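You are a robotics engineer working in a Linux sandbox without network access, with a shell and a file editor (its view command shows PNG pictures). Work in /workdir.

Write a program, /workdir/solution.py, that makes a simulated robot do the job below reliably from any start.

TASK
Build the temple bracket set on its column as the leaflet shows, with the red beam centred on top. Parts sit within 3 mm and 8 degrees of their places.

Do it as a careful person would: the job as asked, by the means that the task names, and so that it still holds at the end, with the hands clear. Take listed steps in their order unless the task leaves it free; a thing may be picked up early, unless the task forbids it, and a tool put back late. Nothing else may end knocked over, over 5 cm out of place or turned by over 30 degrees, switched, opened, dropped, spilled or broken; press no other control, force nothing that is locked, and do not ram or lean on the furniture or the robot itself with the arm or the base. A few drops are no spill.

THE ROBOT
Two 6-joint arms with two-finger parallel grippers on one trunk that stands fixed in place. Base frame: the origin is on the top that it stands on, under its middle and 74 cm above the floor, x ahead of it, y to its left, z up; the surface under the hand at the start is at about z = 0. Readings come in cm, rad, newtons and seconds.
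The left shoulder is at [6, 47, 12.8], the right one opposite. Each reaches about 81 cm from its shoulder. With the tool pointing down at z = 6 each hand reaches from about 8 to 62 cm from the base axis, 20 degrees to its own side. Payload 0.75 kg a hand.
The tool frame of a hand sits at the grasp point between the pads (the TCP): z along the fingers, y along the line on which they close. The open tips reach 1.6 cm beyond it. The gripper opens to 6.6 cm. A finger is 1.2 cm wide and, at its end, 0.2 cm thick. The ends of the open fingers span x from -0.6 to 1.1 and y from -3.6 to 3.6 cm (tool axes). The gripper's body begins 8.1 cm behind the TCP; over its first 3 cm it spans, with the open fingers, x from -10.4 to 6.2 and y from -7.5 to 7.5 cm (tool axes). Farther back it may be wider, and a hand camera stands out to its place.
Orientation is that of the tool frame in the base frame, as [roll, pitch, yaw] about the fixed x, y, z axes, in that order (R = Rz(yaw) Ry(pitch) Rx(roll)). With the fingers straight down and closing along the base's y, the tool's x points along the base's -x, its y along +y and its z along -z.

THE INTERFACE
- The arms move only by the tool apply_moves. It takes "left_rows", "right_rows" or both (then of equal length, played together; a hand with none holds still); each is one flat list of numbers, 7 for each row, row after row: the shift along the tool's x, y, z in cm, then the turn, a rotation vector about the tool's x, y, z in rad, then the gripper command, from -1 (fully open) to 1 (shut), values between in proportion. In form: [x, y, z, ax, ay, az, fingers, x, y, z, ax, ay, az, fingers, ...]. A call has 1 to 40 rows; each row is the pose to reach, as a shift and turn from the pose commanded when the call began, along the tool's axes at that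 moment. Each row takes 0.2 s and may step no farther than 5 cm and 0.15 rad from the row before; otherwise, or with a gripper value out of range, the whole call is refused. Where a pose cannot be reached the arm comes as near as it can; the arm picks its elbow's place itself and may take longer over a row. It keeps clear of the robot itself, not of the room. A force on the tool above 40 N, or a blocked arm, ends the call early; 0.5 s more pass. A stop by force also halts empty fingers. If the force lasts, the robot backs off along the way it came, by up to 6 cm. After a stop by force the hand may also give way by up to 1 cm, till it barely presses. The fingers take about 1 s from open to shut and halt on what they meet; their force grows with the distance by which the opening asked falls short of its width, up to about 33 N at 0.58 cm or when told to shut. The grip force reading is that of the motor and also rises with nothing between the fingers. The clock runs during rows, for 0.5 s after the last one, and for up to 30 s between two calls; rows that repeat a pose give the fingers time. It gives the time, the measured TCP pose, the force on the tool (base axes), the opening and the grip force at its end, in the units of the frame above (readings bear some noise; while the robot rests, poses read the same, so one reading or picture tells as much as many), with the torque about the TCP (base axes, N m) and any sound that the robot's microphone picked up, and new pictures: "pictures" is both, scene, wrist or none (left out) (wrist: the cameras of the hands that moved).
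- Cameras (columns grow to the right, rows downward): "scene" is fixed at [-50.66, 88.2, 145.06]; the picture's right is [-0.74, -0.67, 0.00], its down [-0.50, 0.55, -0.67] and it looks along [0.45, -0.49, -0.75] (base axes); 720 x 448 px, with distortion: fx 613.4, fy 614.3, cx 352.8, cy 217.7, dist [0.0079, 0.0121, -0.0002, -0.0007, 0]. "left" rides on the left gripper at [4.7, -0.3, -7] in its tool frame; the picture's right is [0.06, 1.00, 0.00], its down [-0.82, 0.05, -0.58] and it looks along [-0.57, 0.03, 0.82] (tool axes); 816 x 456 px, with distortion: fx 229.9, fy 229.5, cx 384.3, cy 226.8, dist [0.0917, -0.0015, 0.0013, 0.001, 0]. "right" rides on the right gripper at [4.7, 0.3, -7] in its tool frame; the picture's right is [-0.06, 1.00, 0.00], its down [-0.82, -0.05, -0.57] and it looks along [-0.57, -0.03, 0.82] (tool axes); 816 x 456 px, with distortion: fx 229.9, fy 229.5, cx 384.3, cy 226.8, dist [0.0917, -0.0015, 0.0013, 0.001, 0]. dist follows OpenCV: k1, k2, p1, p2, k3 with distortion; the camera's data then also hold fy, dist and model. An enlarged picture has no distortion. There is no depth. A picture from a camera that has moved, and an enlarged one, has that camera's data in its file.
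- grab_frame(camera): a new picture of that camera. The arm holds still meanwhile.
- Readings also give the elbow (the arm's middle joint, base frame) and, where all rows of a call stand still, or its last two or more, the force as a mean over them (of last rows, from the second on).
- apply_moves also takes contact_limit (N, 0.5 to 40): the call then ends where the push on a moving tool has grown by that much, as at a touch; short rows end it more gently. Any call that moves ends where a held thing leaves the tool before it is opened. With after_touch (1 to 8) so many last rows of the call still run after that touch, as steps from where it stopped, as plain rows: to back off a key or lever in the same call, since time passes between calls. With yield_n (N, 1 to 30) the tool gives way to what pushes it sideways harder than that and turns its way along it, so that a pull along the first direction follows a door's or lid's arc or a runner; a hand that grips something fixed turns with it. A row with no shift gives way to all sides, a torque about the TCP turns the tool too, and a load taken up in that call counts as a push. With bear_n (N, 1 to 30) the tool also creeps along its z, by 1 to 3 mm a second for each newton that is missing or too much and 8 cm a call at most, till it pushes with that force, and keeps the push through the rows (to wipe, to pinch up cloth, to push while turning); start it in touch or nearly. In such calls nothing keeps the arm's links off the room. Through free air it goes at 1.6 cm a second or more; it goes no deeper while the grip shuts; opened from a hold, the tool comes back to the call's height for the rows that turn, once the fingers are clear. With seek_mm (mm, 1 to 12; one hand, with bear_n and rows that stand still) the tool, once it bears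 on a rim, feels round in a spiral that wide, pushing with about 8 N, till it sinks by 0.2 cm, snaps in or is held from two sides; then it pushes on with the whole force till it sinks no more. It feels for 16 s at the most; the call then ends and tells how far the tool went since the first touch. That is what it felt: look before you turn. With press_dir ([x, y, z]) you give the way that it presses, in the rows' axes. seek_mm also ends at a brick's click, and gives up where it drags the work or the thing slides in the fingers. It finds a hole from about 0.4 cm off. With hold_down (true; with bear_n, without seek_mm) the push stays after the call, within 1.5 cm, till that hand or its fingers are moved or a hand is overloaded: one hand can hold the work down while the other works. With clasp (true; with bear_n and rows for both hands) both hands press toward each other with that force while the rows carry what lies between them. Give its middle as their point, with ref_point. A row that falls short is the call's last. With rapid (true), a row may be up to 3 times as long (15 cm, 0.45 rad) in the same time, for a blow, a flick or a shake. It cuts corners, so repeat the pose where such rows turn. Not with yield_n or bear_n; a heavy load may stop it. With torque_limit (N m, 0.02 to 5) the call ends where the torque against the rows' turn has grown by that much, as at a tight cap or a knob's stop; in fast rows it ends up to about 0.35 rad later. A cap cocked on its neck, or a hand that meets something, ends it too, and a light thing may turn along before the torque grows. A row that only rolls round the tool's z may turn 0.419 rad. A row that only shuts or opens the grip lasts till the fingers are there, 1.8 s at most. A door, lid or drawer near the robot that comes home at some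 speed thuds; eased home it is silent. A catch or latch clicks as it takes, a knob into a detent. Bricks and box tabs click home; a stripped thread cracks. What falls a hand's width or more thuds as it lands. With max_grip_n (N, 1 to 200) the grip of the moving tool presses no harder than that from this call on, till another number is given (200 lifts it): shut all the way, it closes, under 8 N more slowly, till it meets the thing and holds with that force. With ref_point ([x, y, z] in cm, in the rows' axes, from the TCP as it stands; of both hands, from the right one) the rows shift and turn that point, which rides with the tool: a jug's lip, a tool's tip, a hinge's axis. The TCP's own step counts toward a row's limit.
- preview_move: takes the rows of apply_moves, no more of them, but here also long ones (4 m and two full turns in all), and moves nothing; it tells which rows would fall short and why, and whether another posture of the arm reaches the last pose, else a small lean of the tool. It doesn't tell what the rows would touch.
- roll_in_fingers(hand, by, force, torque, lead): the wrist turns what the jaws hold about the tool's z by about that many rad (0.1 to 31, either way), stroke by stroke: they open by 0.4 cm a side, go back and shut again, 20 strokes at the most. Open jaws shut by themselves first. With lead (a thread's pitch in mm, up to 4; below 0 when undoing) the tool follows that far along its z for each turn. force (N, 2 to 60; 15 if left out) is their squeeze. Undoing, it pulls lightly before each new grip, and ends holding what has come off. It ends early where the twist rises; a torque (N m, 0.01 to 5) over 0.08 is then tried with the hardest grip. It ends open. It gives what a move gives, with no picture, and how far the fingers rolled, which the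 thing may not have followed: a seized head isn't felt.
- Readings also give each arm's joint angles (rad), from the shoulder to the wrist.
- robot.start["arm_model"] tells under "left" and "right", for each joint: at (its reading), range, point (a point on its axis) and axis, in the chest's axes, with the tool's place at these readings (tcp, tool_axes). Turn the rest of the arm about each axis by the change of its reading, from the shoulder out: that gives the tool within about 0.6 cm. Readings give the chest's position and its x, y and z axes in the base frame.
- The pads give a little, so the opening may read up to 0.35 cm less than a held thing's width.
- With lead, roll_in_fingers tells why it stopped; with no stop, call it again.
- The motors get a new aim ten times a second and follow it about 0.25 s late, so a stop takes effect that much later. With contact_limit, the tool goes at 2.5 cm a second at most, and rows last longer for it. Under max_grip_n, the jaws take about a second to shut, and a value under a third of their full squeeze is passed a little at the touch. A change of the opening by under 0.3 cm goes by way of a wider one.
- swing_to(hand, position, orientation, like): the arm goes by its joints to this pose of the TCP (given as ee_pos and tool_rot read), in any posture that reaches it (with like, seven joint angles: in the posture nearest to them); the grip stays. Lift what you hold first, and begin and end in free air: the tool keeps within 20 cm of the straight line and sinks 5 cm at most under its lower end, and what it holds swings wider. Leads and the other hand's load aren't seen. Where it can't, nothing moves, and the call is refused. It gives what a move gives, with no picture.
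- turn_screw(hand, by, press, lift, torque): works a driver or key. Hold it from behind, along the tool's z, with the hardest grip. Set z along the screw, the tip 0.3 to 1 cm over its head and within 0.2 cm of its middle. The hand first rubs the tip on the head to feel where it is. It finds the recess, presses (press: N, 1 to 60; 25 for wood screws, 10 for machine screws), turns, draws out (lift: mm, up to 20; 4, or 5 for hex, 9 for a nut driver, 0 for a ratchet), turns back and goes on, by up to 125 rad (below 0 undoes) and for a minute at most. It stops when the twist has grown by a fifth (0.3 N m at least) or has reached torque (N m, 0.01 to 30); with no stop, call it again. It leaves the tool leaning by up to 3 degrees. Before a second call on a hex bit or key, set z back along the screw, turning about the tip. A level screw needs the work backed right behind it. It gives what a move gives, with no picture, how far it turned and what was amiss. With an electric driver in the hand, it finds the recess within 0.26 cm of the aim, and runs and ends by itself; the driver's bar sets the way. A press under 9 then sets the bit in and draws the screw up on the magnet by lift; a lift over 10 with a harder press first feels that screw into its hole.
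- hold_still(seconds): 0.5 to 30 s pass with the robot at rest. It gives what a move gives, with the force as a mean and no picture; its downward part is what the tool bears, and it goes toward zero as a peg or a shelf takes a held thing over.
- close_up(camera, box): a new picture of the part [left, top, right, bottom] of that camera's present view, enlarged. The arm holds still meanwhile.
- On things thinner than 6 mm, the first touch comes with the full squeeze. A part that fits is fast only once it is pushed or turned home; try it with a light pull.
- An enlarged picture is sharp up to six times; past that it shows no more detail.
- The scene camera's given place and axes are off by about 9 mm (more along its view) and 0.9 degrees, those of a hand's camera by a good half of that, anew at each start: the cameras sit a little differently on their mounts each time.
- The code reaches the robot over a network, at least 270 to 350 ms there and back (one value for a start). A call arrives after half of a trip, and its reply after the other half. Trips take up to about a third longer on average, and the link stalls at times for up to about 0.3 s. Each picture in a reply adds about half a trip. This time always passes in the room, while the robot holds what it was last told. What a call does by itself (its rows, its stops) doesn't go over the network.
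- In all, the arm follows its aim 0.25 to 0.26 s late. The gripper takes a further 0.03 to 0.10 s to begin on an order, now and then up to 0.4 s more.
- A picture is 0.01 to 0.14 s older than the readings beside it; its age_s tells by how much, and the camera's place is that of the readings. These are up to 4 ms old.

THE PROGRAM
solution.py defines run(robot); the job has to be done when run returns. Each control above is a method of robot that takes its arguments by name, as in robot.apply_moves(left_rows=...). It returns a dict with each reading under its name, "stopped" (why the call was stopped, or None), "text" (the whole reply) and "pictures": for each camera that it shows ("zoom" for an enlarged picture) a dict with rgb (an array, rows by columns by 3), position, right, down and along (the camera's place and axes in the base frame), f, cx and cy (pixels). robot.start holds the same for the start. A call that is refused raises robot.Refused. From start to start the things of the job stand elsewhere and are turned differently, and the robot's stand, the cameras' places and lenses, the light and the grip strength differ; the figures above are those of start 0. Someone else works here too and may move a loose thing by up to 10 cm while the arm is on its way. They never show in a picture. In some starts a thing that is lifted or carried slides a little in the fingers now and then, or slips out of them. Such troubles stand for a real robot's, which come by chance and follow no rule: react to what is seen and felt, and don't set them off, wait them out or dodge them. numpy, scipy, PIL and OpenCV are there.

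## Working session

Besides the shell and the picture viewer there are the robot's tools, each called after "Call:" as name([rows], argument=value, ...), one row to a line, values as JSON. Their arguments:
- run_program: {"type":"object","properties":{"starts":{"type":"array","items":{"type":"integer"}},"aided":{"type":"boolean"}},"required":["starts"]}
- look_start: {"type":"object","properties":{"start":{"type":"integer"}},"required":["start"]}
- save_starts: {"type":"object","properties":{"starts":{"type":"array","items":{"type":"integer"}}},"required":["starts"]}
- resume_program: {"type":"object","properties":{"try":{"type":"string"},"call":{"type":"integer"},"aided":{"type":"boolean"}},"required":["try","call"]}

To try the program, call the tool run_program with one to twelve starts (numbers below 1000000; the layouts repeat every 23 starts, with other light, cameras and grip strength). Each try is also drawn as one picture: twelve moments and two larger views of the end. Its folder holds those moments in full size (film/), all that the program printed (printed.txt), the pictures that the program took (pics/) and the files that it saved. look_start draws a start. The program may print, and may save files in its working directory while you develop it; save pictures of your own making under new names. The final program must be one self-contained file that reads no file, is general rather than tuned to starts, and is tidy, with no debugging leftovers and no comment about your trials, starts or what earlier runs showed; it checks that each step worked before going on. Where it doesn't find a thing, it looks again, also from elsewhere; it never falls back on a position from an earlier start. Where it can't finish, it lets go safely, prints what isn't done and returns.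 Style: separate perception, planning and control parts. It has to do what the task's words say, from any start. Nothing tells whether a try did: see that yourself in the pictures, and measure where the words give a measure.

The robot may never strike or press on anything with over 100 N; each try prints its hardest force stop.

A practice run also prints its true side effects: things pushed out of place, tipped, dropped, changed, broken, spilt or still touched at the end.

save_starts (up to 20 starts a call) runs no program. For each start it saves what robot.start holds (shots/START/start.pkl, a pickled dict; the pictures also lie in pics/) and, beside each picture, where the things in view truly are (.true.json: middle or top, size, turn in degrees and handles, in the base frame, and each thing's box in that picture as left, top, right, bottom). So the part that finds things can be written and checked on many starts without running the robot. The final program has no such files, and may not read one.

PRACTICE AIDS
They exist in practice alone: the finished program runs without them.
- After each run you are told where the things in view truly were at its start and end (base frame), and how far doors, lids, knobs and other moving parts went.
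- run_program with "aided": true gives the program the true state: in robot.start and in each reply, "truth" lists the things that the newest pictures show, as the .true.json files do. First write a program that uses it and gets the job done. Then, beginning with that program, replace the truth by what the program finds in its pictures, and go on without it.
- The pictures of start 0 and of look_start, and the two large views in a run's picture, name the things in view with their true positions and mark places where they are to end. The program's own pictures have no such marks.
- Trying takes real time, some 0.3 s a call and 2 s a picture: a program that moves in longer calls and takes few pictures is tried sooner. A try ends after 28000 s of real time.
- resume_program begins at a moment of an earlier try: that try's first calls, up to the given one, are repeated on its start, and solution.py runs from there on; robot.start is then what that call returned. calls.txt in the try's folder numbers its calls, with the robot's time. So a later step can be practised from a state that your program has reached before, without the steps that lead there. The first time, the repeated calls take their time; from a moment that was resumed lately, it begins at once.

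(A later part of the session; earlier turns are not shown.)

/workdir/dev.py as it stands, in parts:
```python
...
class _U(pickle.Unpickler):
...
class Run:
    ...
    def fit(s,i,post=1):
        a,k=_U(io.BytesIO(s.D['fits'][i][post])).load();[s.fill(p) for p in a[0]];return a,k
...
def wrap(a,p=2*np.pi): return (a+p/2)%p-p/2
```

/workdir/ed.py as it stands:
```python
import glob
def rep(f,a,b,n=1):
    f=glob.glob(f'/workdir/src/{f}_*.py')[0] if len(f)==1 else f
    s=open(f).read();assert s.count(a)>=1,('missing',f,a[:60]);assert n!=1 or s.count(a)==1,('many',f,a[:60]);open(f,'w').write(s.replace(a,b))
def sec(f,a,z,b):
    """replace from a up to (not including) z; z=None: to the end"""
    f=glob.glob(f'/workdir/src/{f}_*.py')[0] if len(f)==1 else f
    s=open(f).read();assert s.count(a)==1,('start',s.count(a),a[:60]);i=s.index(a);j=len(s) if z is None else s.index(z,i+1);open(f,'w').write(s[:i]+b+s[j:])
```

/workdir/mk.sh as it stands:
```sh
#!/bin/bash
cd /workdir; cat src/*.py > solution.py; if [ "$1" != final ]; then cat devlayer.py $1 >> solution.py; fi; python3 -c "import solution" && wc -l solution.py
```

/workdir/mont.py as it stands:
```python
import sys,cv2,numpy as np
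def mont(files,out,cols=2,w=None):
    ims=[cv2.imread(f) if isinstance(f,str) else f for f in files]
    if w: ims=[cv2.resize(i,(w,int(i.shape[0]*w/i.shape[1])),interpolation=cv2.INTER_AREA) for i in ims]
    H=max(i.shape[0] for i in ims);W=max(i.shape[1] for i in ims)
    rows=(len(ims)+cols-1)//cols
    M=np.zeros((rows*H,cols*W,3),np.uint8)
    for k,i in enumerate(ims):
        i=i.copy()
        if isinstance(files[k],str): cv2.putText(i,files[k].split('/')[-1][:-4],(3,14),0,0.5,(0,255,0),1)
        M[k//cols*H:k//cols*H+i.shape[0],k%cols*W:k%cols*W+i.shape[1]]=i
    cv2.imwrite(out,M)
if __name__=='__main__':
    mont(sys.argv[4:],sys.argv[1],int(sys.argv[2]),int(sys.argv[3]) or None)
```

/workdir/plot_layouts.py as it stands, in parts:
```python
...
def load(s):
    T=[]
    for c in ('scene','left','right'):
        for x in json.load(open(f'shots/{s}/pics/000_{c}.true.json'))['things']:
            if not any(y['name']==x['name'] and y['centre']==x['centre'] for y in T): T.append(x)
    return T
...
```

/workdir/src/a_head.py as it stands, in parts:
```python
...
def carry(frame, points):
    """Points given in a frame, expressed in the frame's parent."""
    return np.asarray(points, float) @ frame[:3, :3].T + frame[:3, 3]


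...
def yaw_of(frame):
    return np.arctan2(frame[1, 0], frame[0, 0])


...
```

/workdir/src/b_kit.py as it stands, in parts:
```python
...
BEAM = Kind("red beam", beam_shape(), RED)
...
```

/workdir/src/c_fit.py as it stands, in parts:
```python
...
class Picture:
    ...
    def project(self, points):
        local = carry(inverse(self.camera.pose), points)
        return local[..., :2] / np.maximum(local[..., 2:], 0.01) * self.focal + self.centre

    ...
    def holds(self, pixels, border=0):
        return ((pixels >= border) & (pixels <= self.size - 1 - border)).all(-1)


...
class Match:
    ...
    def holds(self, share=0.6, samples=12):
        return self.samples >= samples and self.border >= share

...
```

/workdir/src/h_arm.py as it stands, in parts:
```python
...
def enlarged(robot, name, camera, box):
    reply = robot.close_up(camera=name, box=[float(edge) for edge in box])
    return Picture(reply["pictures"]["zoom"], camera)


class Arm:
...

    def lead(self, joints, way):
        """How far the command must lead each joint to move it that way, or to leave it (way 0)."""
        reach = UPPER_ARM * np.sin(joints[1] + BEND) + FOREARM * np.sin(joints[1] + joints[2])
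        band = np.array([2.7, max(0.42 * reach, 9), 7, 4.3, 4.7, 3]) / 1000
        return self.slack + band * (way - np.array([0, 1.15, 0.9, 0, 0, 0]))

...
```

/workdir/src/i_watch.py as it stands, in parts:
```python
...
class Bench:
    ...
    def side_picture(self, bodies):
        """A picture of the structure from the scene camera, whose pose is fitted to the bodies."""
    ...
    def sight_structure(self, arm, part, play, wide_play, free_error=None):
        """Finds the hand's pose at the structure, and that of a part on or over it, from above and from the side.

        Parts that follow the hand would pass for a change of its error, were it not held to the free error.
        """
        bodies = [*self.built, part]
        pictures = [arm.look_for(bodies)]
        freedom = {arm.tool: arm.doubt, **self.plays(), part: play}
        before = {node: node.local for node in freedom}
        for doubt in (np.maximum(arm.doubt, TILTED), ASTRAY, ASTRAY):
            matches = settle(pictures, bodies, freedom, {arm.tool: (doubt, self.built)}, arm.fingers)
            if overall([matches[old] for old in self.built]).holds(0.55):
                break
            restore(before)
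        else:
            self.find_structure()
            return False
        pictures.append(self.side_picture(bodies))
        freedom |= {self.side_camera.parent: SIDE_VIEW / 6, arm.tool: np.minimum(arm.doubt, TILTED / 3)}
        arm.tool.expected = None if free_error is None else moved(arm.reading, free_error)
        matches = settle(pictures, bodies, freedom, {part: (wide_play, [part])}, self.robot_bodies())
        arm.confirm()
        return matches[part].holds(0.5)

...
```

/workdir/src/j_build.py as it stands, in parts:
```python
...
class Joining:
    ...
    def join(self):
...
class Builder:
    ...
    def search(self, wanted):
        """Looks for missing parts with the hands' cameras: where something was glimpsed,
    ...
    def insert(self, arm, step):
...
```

View /workdir/v/a.png

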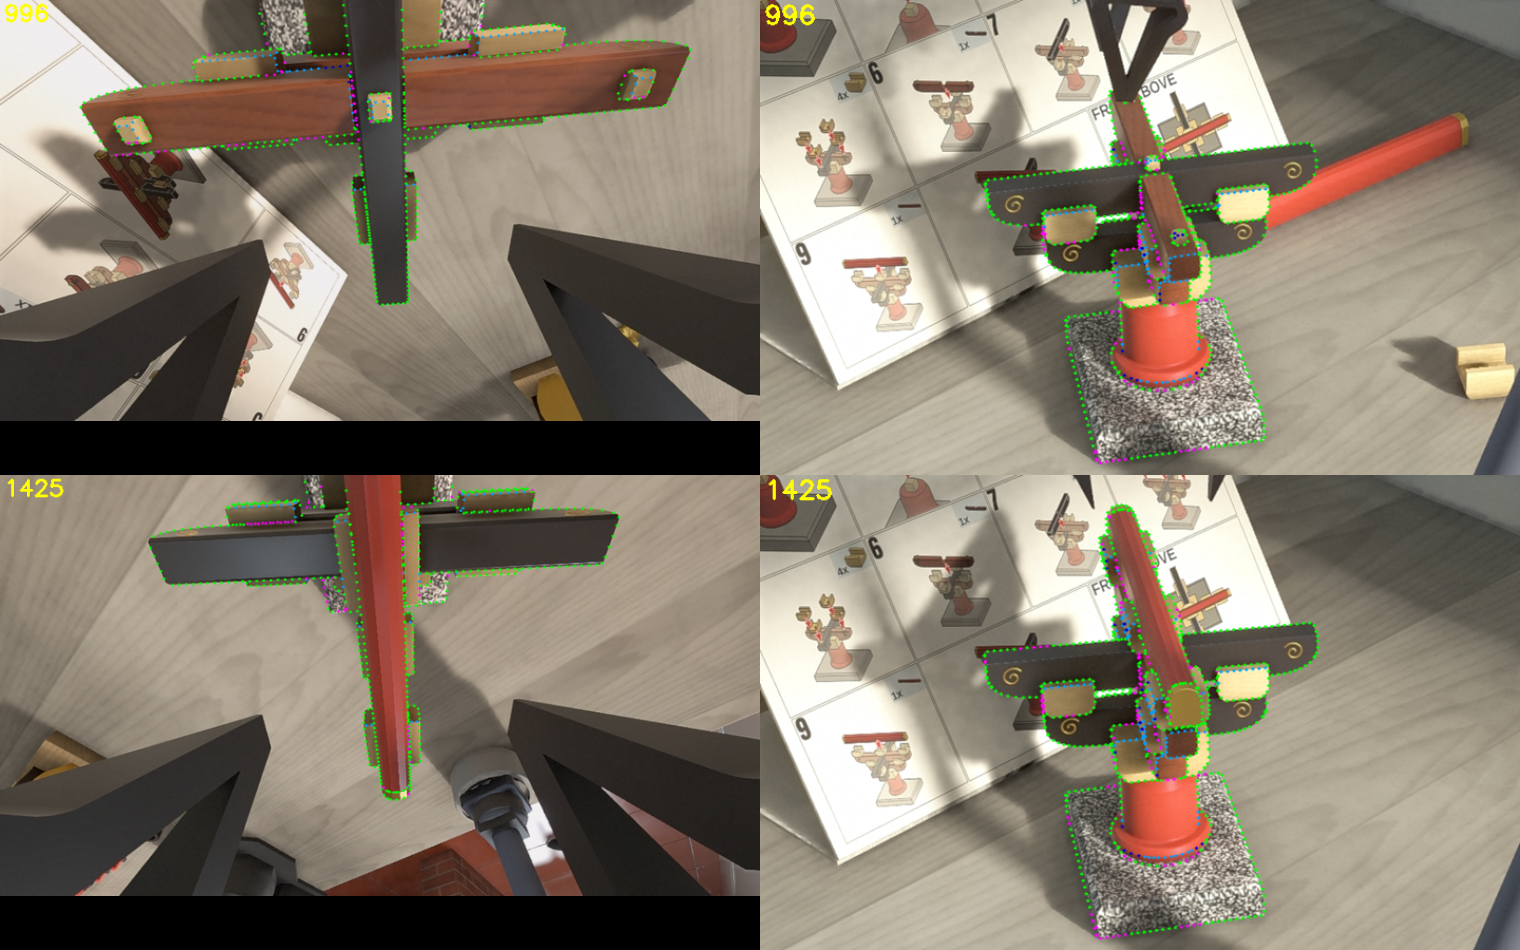

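```bash
cd /workdir; uptime; ps aux --sort=-%cpu | head -5 | cut -c1-160
```

```text
 14:51:43 up 16:45,  0 users,  load average: 0.16, 0.09, 0.15
USER       PID %CPU %MEM    VSZ   RSS TTY      STAT START   TIME COMMAND
root     14943  2.4  0.0      0     0 ?        I    14:51   0:00 [kworker/0:0-cgroup_free]
root         1  0.6  0.4  69328 16600 ?        S<Ll Dec22   6:25 /process_api --firecracker-init --addr 0.0.0.0:2024 --max-ws-buffer-size 32768 --block-local-co
root      1765  0.5  0.0      0     0 ?        I    Dec22   5:23 [kdamond.0]
```

```bash
cd /workdir && export OMP_NUM_THREADS=1 OPENBLAS_NUM_THREADS=1; cat > /tmp/q.py <<'E'
import sys;sys.path.insert(0,'/workdir')
from dev import *
from dev import _U
import re
R=Run('046_start247');o=[]
for l in open(R.dir+'/log.txt'):
    if (m:=re.search(r'c(\d+)  fit(\d+) p (\d+) (\d+) ',l)) and int(m[1])>=1025:
        a,_=_U(io.BytesIO(R.D['fits'][int(m[2])][1])).load();B=a[1]
        o.append('%s:%.1f'%(m[1],np.degrees(wrap(yaw_of(B[9].pose)-yaw_of(B[0].pose)-np.pi/2,np.pi))))
print(' '.join(o))
E
python3 /tmp/q.py; awk '$2>="c1274" && length($2)==5' runs/046_start247/log.txt | grep "off \|INSERT\|INSPECT\|SETBACK\|TAKE" | cut -c1-135 | tail -52
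```

```text
1025:0.7 1050:0.5 1053:0.5 1057:0.5 1060:0.5 1065:0.6 1093:0.8 1093:0.8 1093:0.8 1096:0.6 1102:0.6 1105:0.5 1110:0.9 1138:0.6 1138:0.6 1138:0.5 1141:0.5 1147:0.5 1147:0.5 1147:0.5 1153:0.5 1159:0.5 1163:0.8 1163:0.8 1163:0.7 1168:1.0 1294:0.9 1297:0.9 1300:0.9 1303:0.9 1309:0.9 1312:0.8 1315:0.9 1318:0.8 1321:0.8 1326:0.8 1329:1.0 1333:0.8 1339:0.8 1453:-3.0 1456:-3.0 1456:-3.0 1456:-3.1 1462:-3.1 1462:-3.1 1462:-3.1 1468:-3.1 1468:-3.1 1468:-3.0 1474:-3.0 1478:-3.0 1481:-3.0 1484:-2.9 1489:-2.9 1492:-2.9 1492:-2.9 1492:-3.0 1496:-3.0 1502:-2.9 1511:-2.7 1514:-2.8 1520:-2.9 1526:-3.0 1532:-2.9 1538:-3.0 1541:-3.0 1544:-2.9 1547:-2.8 1550:-2.8 1553:-2.7 1558:-2.5
2284.7 c1294    off [-0.03 0.00 4.05|0.3 0.6 0.0] err [-0.63 0.78 -0.82|-4.0 -3.5 5.1] slip [-0.02 0.01 0.02|0.4 -0.6 0.2]
2290.2 c1297    off [0.17 -0.09 2.06|-0.0 -0.4 0.2] err [-0.69 0.74 -0.71|-4.0 -3.3 5.3] slip [0.07 0.01 0.06|0.5 -0.6 0.2]
2295.0 c1300    off [0.07 -0.09 1.32|-0.2 -0.0 0.2] err [-0.63 0.67 -0.75|-4.0 -3.2 5.3] slip [0.08 0.01 0.06|0.4 -0.5 0.2]
2299.9 c1303    off [0.06 -0.06 1.25|0.3 0.1 0.1] err [-0.63 0.66 -0.77|-4.1 -3.3 5.3] slip [0.14 0.01 0.06|0.5 -0.5 0.2]
2308.2 c1309    off [-0.06 0.01 1.37|0.8 0.3 0.0] err [-0.60 0.68 -0.78|-4.0 -3.4 5.3] slip [0.09 0.01 0.06|0.5 -0.6 0.2]
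2313.1 c1312    off [-0.11 0.05 0.48|-0.4 0.6 0.3] err [-0.61 0.65 -0.74|-3.9 -3.1 5.4] slip [0.04 0.01 0.09|0.5 -0.6 0.2]
2318.0 c1315    off [0.01 0.04 0.11|-0.5 0.3 0.3] err [-0.59 0.67 -0.72|-3.7 -3.0 5.4] slip [-0.07 0.01 0.08|0.3 -0.8 0.3]
2322.8 c1318    off [0.13 -0.05 0.18|-0.2 -0.1 -0.1] err [-0.57 0.67 -0.75|-3.8 -3.1 5.4] slip [-0.02 0.02 0.05|0.1 -0.7 0.3]
2327.5 c1321    off [0.03 -0.07 0.17|-0.2 0.3 0.2] err [-0.60 0.66 -0.76|-3.9 -3.1 5.5] slip [0.05 0.02 0.05|0.1 -0.7 0.3]
2335.7 c1326    off [0.10 -0.05 -0.04|-0.5 0.3 0.1] err [-0.69 0.85 -0.64|-3.8 -3.2 3.9]
2335.7 c1326 INSPECT 13 True [-0.08 0.09 -0.00|0.0 0.0 0.2]
2335.7 c1326 TAKE right rb [30.9 -5.6 17.6] tilt 0 cost 0.4 lean -10 roll 0 at [2.8 0.  1.2] spot None
2340.5 c1329    off [-0.06 0.04 -0.01|0.1 0.1 0.2] err [-0.72 0.79 -0.74|-3.7 -3.0 4.2]
2347.2 c1333    off [0.01 0.04 -0.00|0.2 0.5 0.2] err [-0.68 0.70 -0.81|-4.1 -3.5 5.1]
2354.9 c1339    off [0.04 0.04 0.01|0.1 0.1 0.1] err [-0.71 0.65 -0.75|-3.9 -3.3 5.7]
2369.3 c1345 SETBACK the right arm was stopped: stopped in row 9 (right hand): the held thing left the tool; the commanded pose is now 
2419.3 c1360 TAKE right rb [ 15.6 -10.8   0. ] tilt 0 cost 0.7 lean -10 roll 0 at [2.8 0.  1.2] spot None
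2442.6 c1374 SETBACK the fingers did not close squarely on the red beam
2445.8 c1377 TAKE right rb [ 15.6 -10.8   0. ] tilt 0 cost 1.4 lean -10 roll 0 at [2.8 0.  1.2] spot None
2450.5 c1380 SETBACK the red beam is not where it was
2470.0 c1389 TAKE right rb [ 16.7 -10.4   0.9] tilt 90 cost 3.1 lean -0 roll 0 at [2.8 0.1 1.2] spot None
2506.9 c1407 TAKE left rb [18.2  9.1 16.9] tilt 40 cost 3.1 lean 0 roll 0 at [-4.5  0.   1.3] spot None
2552.9 c1433 TAKE right rb [15.5  7.3  0. ] tilt 0 cost 1.0 lean -10 roll 0 at [-2.8  0.   1.2] spot None
2581.5 c1450 INSERT 13 right
2587.6 c1453    off [0.11 -0.10 4.25|-0.2 2.9 1.7] err [-0.75 0.94 -0.26|-3.8 -3.3 4.4] slip [0.03 0.02 0.12|-0.1 -2.7 0.3]
2590.7 c1456    off [-0.01 0.02 2.08|0.1 -0.3 0.5] err [-0.63 0.87 -0.28|-3.7 -3.4 4.7] slip [0.03 0.02 0.13|0.0 -2.6 0.3]
2600.5 c1462    off [0.15 0.08 1.36|-0.3 -1.3 0.4] err [-0.60 0.84 -0.27|-3.6 -3.3 4.9] slip [0.10 0.02 0.13|0.1 -2.3 0.3]
2611.2 c1468    off [-1.64 0.08 0.52|0.4 0.6 0.0] err [-0.55 0.85 -0.20|-3.6 -3.4 4.8] slip [-0.07 0.01 -0.01|-0.2 -0.3 0.0]
2623.6 c1474    off [-0.00 0.08 1.29|-0.1 0.2 -0.1] err [-0.63 0.84 -0.21|-3.4 -3.3 4.8] slip [-0.12 0.00 0.01|0.0 -0.4 0.0]
2629.8 c1478    off [0.09 -0.04 0.31|1.0 0.4 -0.0] err [-0.65 0.86 -0.19|-3.4 -3.3 4.9] slip [-0.05 0.00 0.01|0.1 -0.4 0.0]
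2632.5 c1481    off [0.02 -0.04 0.25|0.0 0.5 0.2] err [-0.64 0.83 -0.25|-3.6 -3.4 4.9] slip [-0.02 -0.00 -0.00|0.1 -0.4 -0.0]
2635.3 c1484    off [-0.06 0.02 0.31|0.5 1.1 2.5] err [-0.63 0.85 -0.23|-3.4 -3.4 5.0] slip [-0.02 -0.01 -0.06|0.6 -0.7 -0.0]
2643.3 c1489    off [0.69 0.09 0.05|-1.9 1.7 1.2] err [-0.88 0.98 -0.16|-3.1 -3.0 3.3]
2643.3 c1489 SETBACK the red beam does not sit right
2643.3 c1489 TAKE right rb [30.2 -5.2 17.7] tilt 3 cost 0.6 lean -10 roll 0 at [2.8 0.  1.2] spot None
2653.6 c1492    off [1.23 -0.15 0.45|-10.5 1.5 1.1] err [-0.58 0.71 -0.81|-3.8 -3.3 4.0]
2663.3 c1496    off [1.27 -0.13 0.45|-10.3 2.1 1.5] err [-0.54 0.64 -0.77|-4.0 -4.0 5.3]
2671.3 c1502    off [1.12 -0.14 0.48|-10.0 2.4 1.3] err [-0.68 0.64 -0.70|-4.1 -3.9 5.9]
2681.5 c1508 INSERT 13 right
2685.7 c1511    off [-0.02 0.08 4.00|-0.0 0.2 0.5] err [-0.59 0.68 -0.72|-3.8 -3.4 5.1] slip [-0.02 0.00 -0.06|-0.0 0.1 0.0]
2690.9 c1514    off [-0.09 0.07 1.98|-0.2 0.1 0.3] err [-0.62 0.57 -0.71|-3.7 -3.3 5.4] slip [-0.02 0.00 -0.07|0.1 0.2 -0.0]
2698.6 c1520    off [0.20 0.02 1.32|-0.8 -0.8 0.2] err [-0.59 0.56 -0.73|-3.5 -3.3 5.4] slip [-0.20 -0.00 -0.03|0.2 -0.1 -0.0]
2705.9 c1526    off [0.15 0.09 1.17|-0.0 -0.8 -0.1] err [-0.58 0.55 -0.77|-3.5 -2.9 5.3] slip [-0.27 -0.00 -0.01|0.2 -0.1 -0.0]
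2713.1 c1532    off [-0.03 -0.02 1.49|-0.7 -0.3 0.1] err [-0.57 0.56 -0.66|-3.4 -3.3 5.3] slip [-0.25 -0.00 -0.03|0.2 -0.2 -0.0]
2720.4 c1538    off [0.03 0.07 1.17|-0.2 -0.4 0.0] err [-0.60 0.55 -0.72|-3.4 -3.1 5.3] slip [-0.28 -0.00 -0.03|0.1 -0.3 -0.0]
2725.1 c1541    off [0.14 0.02 0.60|0.5 -0.6 -0.0] err [-0.62 0.60 -0.75|-3.3 -2.9 5.4] slip [-0.32 -0.01 -0.01|0.2 -0.2 -0.0]
2729.8 c1544    off [-0.30 0.03 0.09|0.9 0.5 -0.1] err [-0.60 0.55 -0.72|-3.6 -3.2 5.4] slip [-0.09 0.01 -0.05|-0.3 0.1 0.1]
2733.0 c1547    off [0.09 -0.01 0.06|0.5 -0.6 0.3] err [-0.61 0.59 -0.79|-3.5 -3.0 5.6] slip [-0.16 0.01 -0.05|-0.4 0.0 0.1]
2737.8 c1550    off [-0.17 0.03 0.19|-0.4 0.2 0.1] err [-0.63 0.56 -0.71|-3.6 -3.2 5.6] slip [-0.13 0.00 -0.06|-0.1 0.0 0.0]
2742.3 c1553    off [-0.01 0.04 0.23|-0.6 -0.3 0.0] err [-0.63 0.60 -0.70|-3.6 -3.1 5.6] slip [-0.11 0.00 -0.04|-0.1 -0.0 0.0]
2750.6 c1558    off [0.20 0.01 -0.03|0.4 -0.4 0.0] err [-0.64 0.72 -0.72|-3.5 -3.0 4.3]
2750.6 c1558 INSPECT 13 True [0.26 0.04 -0.01|0.0 0.0 0.0]
```

```bash
cd /workdir && cat > /tmp/e.py <<'E'
import sys;sys.path.insert(0,'/workdir')
from ed import *
rep('h','''    def lead(self, joints, way):''','''    def look_at_ends(self, part):
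        """Close pictures of those ends of a long part that are in view."""
        view, half = self.full_view, 0.2 * self.full_view.size
        ends = view.project(carry(part.pose, part.shape.high * [(1, 0, 1), (-1, 0, 1)]))
        middles = np.clip(ends[view.holds(ends, 15)], half, view.size - half)
        return [enlarged(self.robot, self.side, self.camera, [*(middle - half), *(middle + half)]) for middle in middles]

    def lead(self, joints, way):''')
rep('i','''        pictures.append(self.side_picture(bodies))
''','''        pictures.append(self.side_picture(bodies))
        if part.kind is BEAM:  # nothing but its ends tells whether it is centred
            pictures += arm.look_at_ends(part)
''')
E
python3 /tmp/e.py; export OMP_NUM_THREADS=1 OPENBLAS_NUM_THREADS=1; ./mk.sh; python3 t_mock.py 0; awk 'length>120' src/*.py; cat > /tmp/q.py <<'E'
import sys;sys.path.insert(0,'/workdir')
from dev import *
from dev import _U
class Rb:
    def close_up(s,camera,box): print(np.round(box),end=' ');return {'pictures':{'zoom':dict(rgb=np.zeros((4,4,3)),f=1,cx=0,cy=0)}}
for d in sorted(glob.glob('runs/045*')):
    R=Run(d[5:]);print(d[-3:],end=' ')
    for i in (-2,-1):
        b,a=_U(io.BytesIO(R.D['sights'][i][2])).load();arm,part=a[:2];arm.robot=Rb()
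        print((arm.full_view.project(carry(part.pose,part.shape.high*[(1,0,1),(-1,0,1)]))[:,1]/456).clip(-9,9),end=' ');arm.look_at_ends(part);print('|',end=' ')
    print()
E
python3 /tmp/q.py
```

```text
2661 solution.py
0 built 14 calls 323 12s
        return [enlarged(self.robot, self.side, self.camera, [*(middle - half), *(middle + half)]) for middle in middles]
246 [ 0.77 -9.  ] [231. 262. 557. 444.] | [ 0.56 -0.85] [230. 165. 556. 348.] | 
247 [ 0.76 -9.  ] [233. 256. 560. 438.] | [ 0.56 -0.96] [228. 163. 555. 345.] | 
248 [-9.    0.74] [228. 247. 555. 430.] | [-1.23  0.54] [224. 155. 551. 338.] | 
249 [-9.    0.83] [229. 274. 556. 456.] | [-1.    0.58] [227. 174. 554. 357.] | 
250 [ 0.78 -9.  ] [232. 265. 559. 447.] | [ 0.57 -0.97] [225. 167. 552. 350.] | 
251 [ 0.93 -0.58] [232. 274. 559. 456.] | [ 0.64 -0.16] [228. 202. 554. 384.] | 
252 [-1.17  0.87] [226. 274. 552. 456.] | [-0.31  0.62] [225. 192. 552. 375.] | 
253 [ 0.74 -8.01] [229. 245. 556. 427.] | [ 0.55 -0.71] [225. 159. 552. 342.] | 
254 [ 0.76 -9.  ] [233. 253. 559. 436.] | [ 0.56 -0.89] [233. 164. 560. 347.] | 
255 [-9.    0.75] [227. 249. 553. 432.] | [-0.89  0.55] [226. 160. 553. 342.] | 
256 [ 0.82 -5.18] [234. 274. 560. 456.] | [ 0.59 -0.64] [229. 178. 556. 360.] | 
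257 [-9.    0.76] [234. 255. 560. 438.] | [-0.75  0.56] [233. 166. 559. 348.] | 
```

View /workdir/start0/pics/000_right.png

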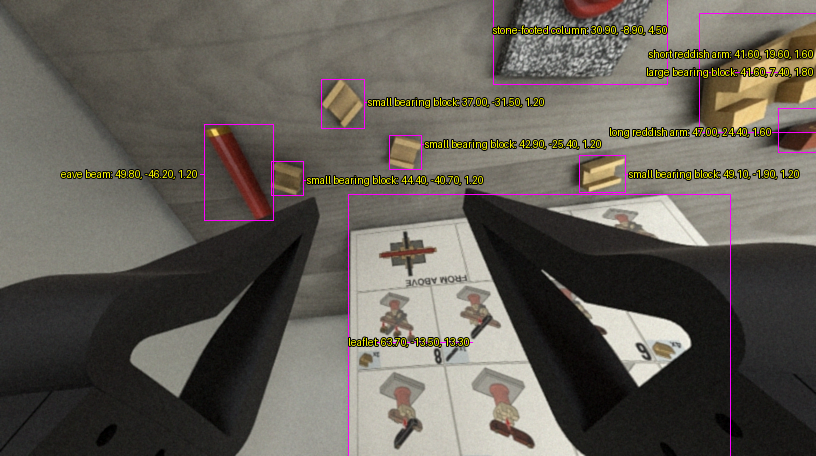

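```bash
cd /workdir && cat > /tmp/e.py <<'E'
import sys;sys.path.insert(0,'/workdir')
from ed import *
rep('h','''[*(middle - half), *(middle + half)]) for middle in middles]''','''np.r_[middle - half, middle + half]) for middle in middles]''')
E
python3 /tmp/e.py; export OMP_NUM_THREADS=1 OPENBLAS_NUM_THREADS=1; ./mk.sh; python3 /tmp/q.py | head -2; awk 'length>120' src/*.py
```

```text
2661 solution.py
246 [ 0.77 -9.  ] [231. 262. 557. 444.] | [ 0.56 -0.85] [230. 165. 556. 348.] | 
247 [ 0.76 -9.  ] [233. 256. 560. 438.] | [ 0.56 -0.96] [228. 163. 555. 345.] | 
```

Call:
run_program(starts=[270])

```text
start 270: the program ran to its end; ended at 930 s after 771 calls; force stops 0; side effects: none; picture: runs/047_start270/film.png
truly, at the start (base frame, cm): stone-footed column middle [31.9, -6.3, 4.5], turned -33.0 degrees; large bearing block middle [54.4, 19.2, 1.8], turned 65.0 degrees; short reddish arm middle [19.6, 17.0, 1.6], turned -125.0 degrees; short black arm middle [27.4, 19.2, 1.6], turned -86.0 degrees; long reddish arm middle [20.1, -5.9, 1.6], turned 90.0 degrees; long black arm middle [37.7, 16.0, 1.6], turned 81.0 degrees; small bearing block middle [9.2, 2.7, 1.2], turned -46.0 degrees; small bearing block middle [17.1, -20.7, 1.2], turned -127.0 degrees; small bearing block middle [24.2, -20.0, 1.2], turned -111.0 degrees; small bearing block middle [11.5, -32.8, 1.2], turned -9.0 degrees; small bearing block middle [12.1, -7.6, 1.2], turned 23.0 degrees; small bearing block middle [23.0, -35.0, 1.2], turned -73.0 degrees; small bearing block middle [48.8, -42.0, 1.2], turned -75.0 degrees; eave beam middle [41.3, -32.9, 1.2], turned 84.0 degrees; plain panel middle [34.8, 44.7, 6.5], turned 0.0 degrees; lattice panel middle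 [34.8, 49.2, 6.5], turned 0.0 degrees
truly, at the end (base frame, cm): stone-footed column middle [31.9, -6.3, 4.5], turned -33.0 degrees; large bearing block middle [32.0, -6.3, 9.6], turned -32.0 degrees; short reddish arm middle [32.0, -6.3, 11.4], turned 148.0 degrees; short black arm middle [32.0, -6.3, 11.4], turned -122.0 degrees; long reddish arm middle [31.9, -6.3, 15.3], turned 148.0 degrees; long black arm middle [31.9, -6.3, 15.3], turned 58.0 degrees; small bearing block middle [24.3, -1.4, 17.4], turned 147.0 degrees; small bearing block middle [27.5, -3.5, 13.5], turned -32.0 degrees; small bearing block middle [29.1, -10.8, 13.6], turned 58.0 degrees; small bearing block middle [39.5, -11.0, 17.4], turned 147.0 degrees; small bearing block middle [34.8, -1.8, 13.6], turned -122.0 degrees; small bearing block middle [31.9, -6.2, 17.4], turned -32.0 degrees; small bearing block middle [36.5, -9.1, 13.5], turned -32.0 degrees; eave beam middle [32.0, -6.3, 18.8], turned -33.0 degrees; plain panel middle [34.8, 44.7, 6.5], turned 0.0 degrees; leaf halo middle [34.8, 40.2, 6.6], turned 0.0 degrees
Setback: the large block does not show under the hand
Setback: the large block is not where it was
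```

```bash
cd /workdir && ls && cat mk.sh && python3 unused.py && sed -n '/INSERT 13/,$p' runs/047_start270/log.txt | cut -c1-220 | head -60
```

```text
acc.py
all_truth.txt
an1.py
an2.py
bak
bench.sh
bundle.py
colstat.py
crop.py
dev.py
devlayer.py
dimfit.py
dimfit2.py
dimfit3.py
ed.py
exp
hand_show.py
lg.py
light
log.txt
mk.sh
mk_walls.py
mont.py
o1.txt
o2.txt
pics
plot_layouts.py
pre.sh
rooms.pkl
rows.pkl
runs
shots
show.py
side_show.py
solution.py
src
st.py
st.sh
start0
t1.py
t2.py
t3.py
t_askew.py
t_askew2.py
t_askew3.py
t_band.py
t_band2.py
t_beam.py
t_bench.py
t_berth.py
t_blk.py
t_bshow.py
t_cal.py
t_dist.py
t_drop.py
t_e10.py
t_e6.py
t_e7.py
t_e9.py
t_err.py
t_find.py
t_find2.py
t_finds.py
t_gone.py
t_hover.py
t_idle.py
t_light.py
t_light2.py
t_mock.py
t_near.py
t_nudge.py
t_obs.py
t_obs2.py
t_plan.py
t_replay.py
t_room.py
t_room2.py
t_shear.py
t_side.py
t_slips.py
t_susp.py
t_tilt.py
t_wall.py
t_wall2.py
t_wall3.py
truth45.txt
unused.py
v
walls.pkl
walls.py
#!/bin/bash
cd /workdir; cat src/*.py > solution.py; if [ "$1" != final ]; then cat devlayer.py $1 >> solution.py; fi; python3 -c "import solution" && wc -l solution.py
unused: ['_']
[]
blank runs [] few blanks [14]
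 892.2 c735 INSERT 13 right
 897.2 c737  fit414 p 271 c 27:0.67 lb 15:0.74 sba 10:0.80 sb 77:0.86 sb 20:1.00 lba 120:0.91 sb 15:1.00 sb 18:0.89 rb 160:0.85 0.1s
 897.2 c738  fit415 p 272 c 126:0.85 lb 28:0.64 sra 18:0.95 sba 29:0.87 sb 17:0.61 sb 30:0.69 sb 22:0.81 sb 31:0.57 lra 65:0.77 lba 79:0.76 sb 30:0.68 sb 41:0.94 sb 26:0.79 rb 116:0.10 0.4s
 897.2 c738  fit416 p 272 c 124:0.94 lb 32:0.71 sra 17:0.82 sba 29:0.87 sb 20:0.87 sb 30:0.80 sb 22:0.63 sb 36:0.61 lra 64:0.65 lba 80:0.95 sb 30:0.97 sb 39:0.34 sb 24:0.85 rb 117:0.45 1.2s
 897.2 c738  fit417 p 272 c 124:0.91 lb 29:0.72 sra 17:0.87 sba 27:0.93 sb 19:0.91 sb 31:0.84 sb 20:0.69 sb 36:0.64 lra 64:0.65 lba 80:0.90 sb 30:0.97 sb 39:0.31 sb 24:0.85 rb 116:0.48 0.1s
 897.2 c739  fit418 p 271 272 273 c 150:0.82 lb 44:0.79 sra 19:0.87 sba 37:0.86 sb 97:0.87 sb 63:0.74 sb 29:1.00 sb 37:0.61 lra 67:0.92 lba 203:0.94 sb 43:0.98 sb 38:0.98 sb 47:0.86 rb 472:0.93 0.3s
 897.2 c739    off [-0.10 0.22 4.11|-0.1 0.5 -1.0] err [-0.19 -0.03 -0.14|-3.6 -3.2 1.7] slip [0.20 0.01 0.03|-0.0 0.1 0.0]
 902.1 c741  fit419 p 274 c 23:0.85 lb 11:0.92 sba 12:0.75 sb 87:0.88 sb 37:0.68 lba 133:0.96 sb 44:1.00 sb 32:0.88 rb 160:0.81 0.1s
 902.1 c742  fit420 p 275 c 126:0.94 lb 28:0.74 sra 18:0.88 sba 28:0.97 sb 23:0.83 sb 30:0.85 sb 17:1.00 sb 28:0.45 lra 35:0.78 lba 81:0.98 sb 24:0.89 sb 32:0.50 sb 9:0.58 rb 115:0.95 0.1s
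 902.1 c743  fit421 p 274 275 276 c 146:0.92 lb 41:0.77 sra 19:0.93 sba 41:0.91 sb 112:0.87 sb 67:0.79 sb 28:1.00 sb 29:0.62 lra 38:0.89 lba 217:0.97 sb 69:0.98 sb 31:0.97 sb 77:0.86 rb 473:0.89 0.3s
 902.1 c743    off [0.02 0.08 1.87|-0.1 -0.0 0.2] err [-0.27 -0.02 -0.18|-3.7 -3.4 2.4] slip [0.17 0.01 0.03|0.1 0.1 0.0]
 902.1 c743 LINEUP 1.00 (0, 0)
 908.0 c748  fit422 p 277 c 18:0.90 lb 6:0.83 sba 12:0.75 sb 87:0.86 sb 37:0.70 lba 130:0.97 sb 52:0.98 sb 36:0.95 rb 161:0.72 0.1s
 908.0 c749  fit423 p 278 c 125:0.96 lb 29:0.75 sra 18:0.88 sba 29:0.97 sb 25:0.80 sb 30:0.85 sb 17:1.00 sb 28:0.55 lra 37:0.79 lba 81:0.97 sb 25:0.93 sb 28:0.49 sb 7:0.45 rb 111:0.96 0.1s
 908.0 c750  fit424 p 277 278 279 c 143:0.93 lb 35:0.76 sra 19:0.87 sba 40:0.90 sb 111:0.86 sb 66:0.78 sb 28:1.00 sb 29:0.59 lra 38:0.89 lba 216:0.94 sb 74:1.00 sb 25:0.97 sb 83:0.83 rb 476:0.87 0.3s
 908.0 c750    off [0.04 -0.02 1.38|0.1 -0.0 -0.2] err [-0.25 -0.03 -0.22|-3.8 -3.4 2.4] slip [0.17 0.01 0.02|0.2 0.2 0.0]
 912.1 c753  fit425 p 280 c 17:0.95 lb 3:1.00 sba 12:0.83 sb 92:0.88 sb 40:0.61 sb 3:1.00 lba 121:0.95 sb 61:0.99 sb 34:0.98 rb 160:0.74 0.1s
 912.1 c754  fit426 p 281 c 125:0.92 lb 29:0.75 sra 18:0.88 sba 30:0.97 sb 29:0.78 sb 30:0.87 sb 28:0.97 sb 28:0.55 lra 31:0.83 lba 89:0.97 sb 41:0.94 sb 42:0.96 rb 93:0.87 0.1s
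 912.1 c755  fit427 p 280 281 282 c 141:0.93 lb 31:0.78 sra 19:0.93 sba 42:0.93 sb 122:0.84 sb 70:0.77 sb 20:0.81 sb 30:0.65 lra 31:0.83 lba 210:0.92 sb 103:0.96 sb 33:1.00 sb 83:0.97 rb 455:0.86 0.3s
 912.1 c755    off [0.06 0.08 0.40|-0.9 -0.1 0.1] err [-0.22 0.01 -0.09|-3.7 -3.4 2.5] slip [0.15 0.01 0.04|0.1 0.1 0.1]
 912.1 c755 DIP 1.00 True
 915.0 c757  fit428 p 283 c 16:0.88 lb 3:0.67 sba 12:0.92 sb 95:0.85 sb 41:0.69 sb 4:0.25 lba 119:0.93 sb 65:1.00 sb 32:1.00 rb 160:0.78 0.1s
 915.0 c758  fit429 p 284 c 125:0.94 lb 29:0.75 sra 18:0.88 sba 30:0.94 sb 29:0.87 sb 30:0.87 sb 27:1.00 sb 29:0.53 lra 28:0.85 lba 81:1.00 sb 41:0.87 sb 43:0.87 rb 94:0.68 0.1s
 915.0 c759  fit430 p 283 284 285 c 141:0.94 lb 32:0.71 sra 19:0.93 sba 43:0.96 sb 123:0.90 sb 72:0.74 sb 22:1.00 sb 37:0.71 lra 28:0.84 lba 205:0.93 sb 107:0.95 sb 43:0.94 sb 87:0.99 rb 457:0.88 0.2s
 915.0 c759    off [-0.03 0.03 0.05|-0.5 0.1 -0.1] err [-0.21 0.00 -0.17|-3.8 -3.5 2.5] slip [0.17 0.01 0.01|0.1 0.2 0.1]
 917.9 c761  fit431 p 286 c 15:0.61 lb 2:0.50 sba 11:0.91 sb 96:0.86 sb 41:0.64 sb 4:1.00 lba 116:0.95 sb 67:0.97 sb 32:0.96 rb 160:0.76 0.1s
 917.9 c762  fit432 p 287 c 126:0.96 lb 28:0.74 sra 17:0.95 sba 33:0.91 sb 29:0.87 sb 30:0.87 sb 27:0.84 sb 28:0.55 lra 22:0.78 lba 81:0.99 sb 42:0.89 sb 44:0.82 rb 95:0.69 0.1s
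 917.9 c763  fit433 p 286 287 288 c 141:0.89 lb 31:0.69 sra 19:0.93 sba 41:0.97 sb 125:0.89 sb 70:0.76 sb 19:1.00 sb 37:0.70 lra 28:0.84 lba 203:0.95 sb 107:0.98 sb 41:0.96 sb 88:0.98 rb 456:0.88 0.2s
 917.9 c763    off [0.07 0.01 0.08|-0.1 -0.1 -0.2] err [-0.20 -0.03 -0.15|-3.9 -3.5 2.5] slip [0.16 0.01 0.03|0.2 0.2 0.1]
 924.1 c767  fit434 p 289 c 34:0.76 lb 21:0.75 sba 7:1.00 sb 64:0.88 sb 55:0.85 sb 27:1.00 lba 97:0.98 sb 54:1.00 sb 43:0.96 rb 139:0.97 0.1s
 924.1 c768  fit435 p 290 c 124:0.96 lb 29:0.69 sra 19:0.93 sba 30:0.97 sb 29:0.87 sb 30:0.85 sb 27:0.91 sb 29:0.63 lra 32:0.92 lba 87:1.00 sb 41:0.94 sb 43:0.95 sb 38:0.72 rb 121:0.55 0.1s
 924.1 c769  fit436 p 289 290 291 c 159:0.89 lb 49:0.75 sra 19:0.93 sba 36:0.94 sb 93:0.89 sb 85:0.84 sb 21:0.96 sb 68:0.87 lra 35:0.90 lba 185:0.96 sb 95:1.00 sb 43:0.98 sb 159:0.93 rb 398:0.95 0.2s
 924.1 c769    off [0.10 0.01 -0.01|0.3 0.2 -0.1] err [-0.39 0.09 -0.17|-3.6 -3.2 1.1]
 924.1 c769 INSPECT 13 True [-0.05 0.01 -0.00|-0.0 0.0 0.2]
 924.1 c770  fit437 p 292 c 126:0.93 lb 30:0.73 sra 20:0.87 sba 31:0.97 sb 29:0.91 sb 30:0.87 sb 21:1.00 sb 29:0.66 lra 33:0.90 lba 87:0.96 sb 41:1.00 sb 43:0.96 sb 38:0.82 rb 121:0.93 0.1s
 924.1 c770  fit438 p 292 c 127:0.94 lb 28:0.74 sra 19:0.89 sba 31:0.97 sb 29:0.87 sb 30:0.87 sb 28:1.00 sb 28:0.71 lra 32:0.89 lba 89:0.96 sb 42:0.98 sb 43:0.94 sb 39:0.83 rb 119:0.92 0.1s
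 924.1 c770 REVIEW []
 929.5 c771 END cpu 134
```

```bash
cd /workdir && cp -r src bak/16 && export OMP_NUM_THREADS=1 OPENBLAS_NUM_THREADS=1 && ./mk.sh final && grep -n -i -E "open\(|pickle|truth|imwrite|\.save\(|start [0-9]|run [0-9]|debug|TODO" solution.py | head; grep -n "print(" solution.py; head -60 solution.py; (timeout 500 python3 t_mock.py 0 15 | tail -8)
```

```text
2571 solution.py
2500:                    print(f"Not done: a {part.kind.name} does not show in its place under the others")
2502:                    print(f"Setback: a {part.kind.name} is gone from its place")
2543:            print(f"Setback: {trouble}")
2548:        print("Not done: " + ", ".join(step.kind.name for step in steps))
"""Builds the temple bracket set on its column.

Lengths are in cm, angles in rad, poses are 4 x 4 matrices in the base frame.
The file has four parts: geometry, perception, planning and control.
"""
import itertools
from collections import Counter
from dataclasses import dataclass, replace

import cv2
import numpy as np
from scipy.linalg import block_diag
from scipy.ndimage import gaussian_filter1d, maximum_filter1d, median_filter, uniform_filter1d
from scipy.spatial import ConvexHull
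from scipy.spatial.transform import Rotation

# ======================================================================
# Geometry
# ======================================================================

UP = np.array([0.0, 0.0, 1.0])
RANDOM = np.random.default_rng(0)


def rot(vector):
    return cv2.Rodrigues(np.asarray(vector, float))[0]


def rotvec(matrix):
    return Rotation.from_matrix(matrix).as_rotvec()


def rot_x(angle):
    return rot([angle, 0, 0])


def rot_y(angle):
    return rot([0, angle, 0])


def rot_z(angle):
    return rot([0, 0, angle])


def pose(position=(0, 0, 0), rotation=None):
    result = np.eye(4)
    result[:3, 3] = position
    if rotation is not None:
        result[:3, :3] = rotation
    return result


def upright(x, y, z, yaw):
    return pose((x, y, z), rot_z(yaw))


def inverse(frame):
    return pose(-frame[:3, :3].T @ frame[:3, 3], frame[:3, :3].T)


0 built 14 calls 323 9s
15 built 14 calls 348 11s
```

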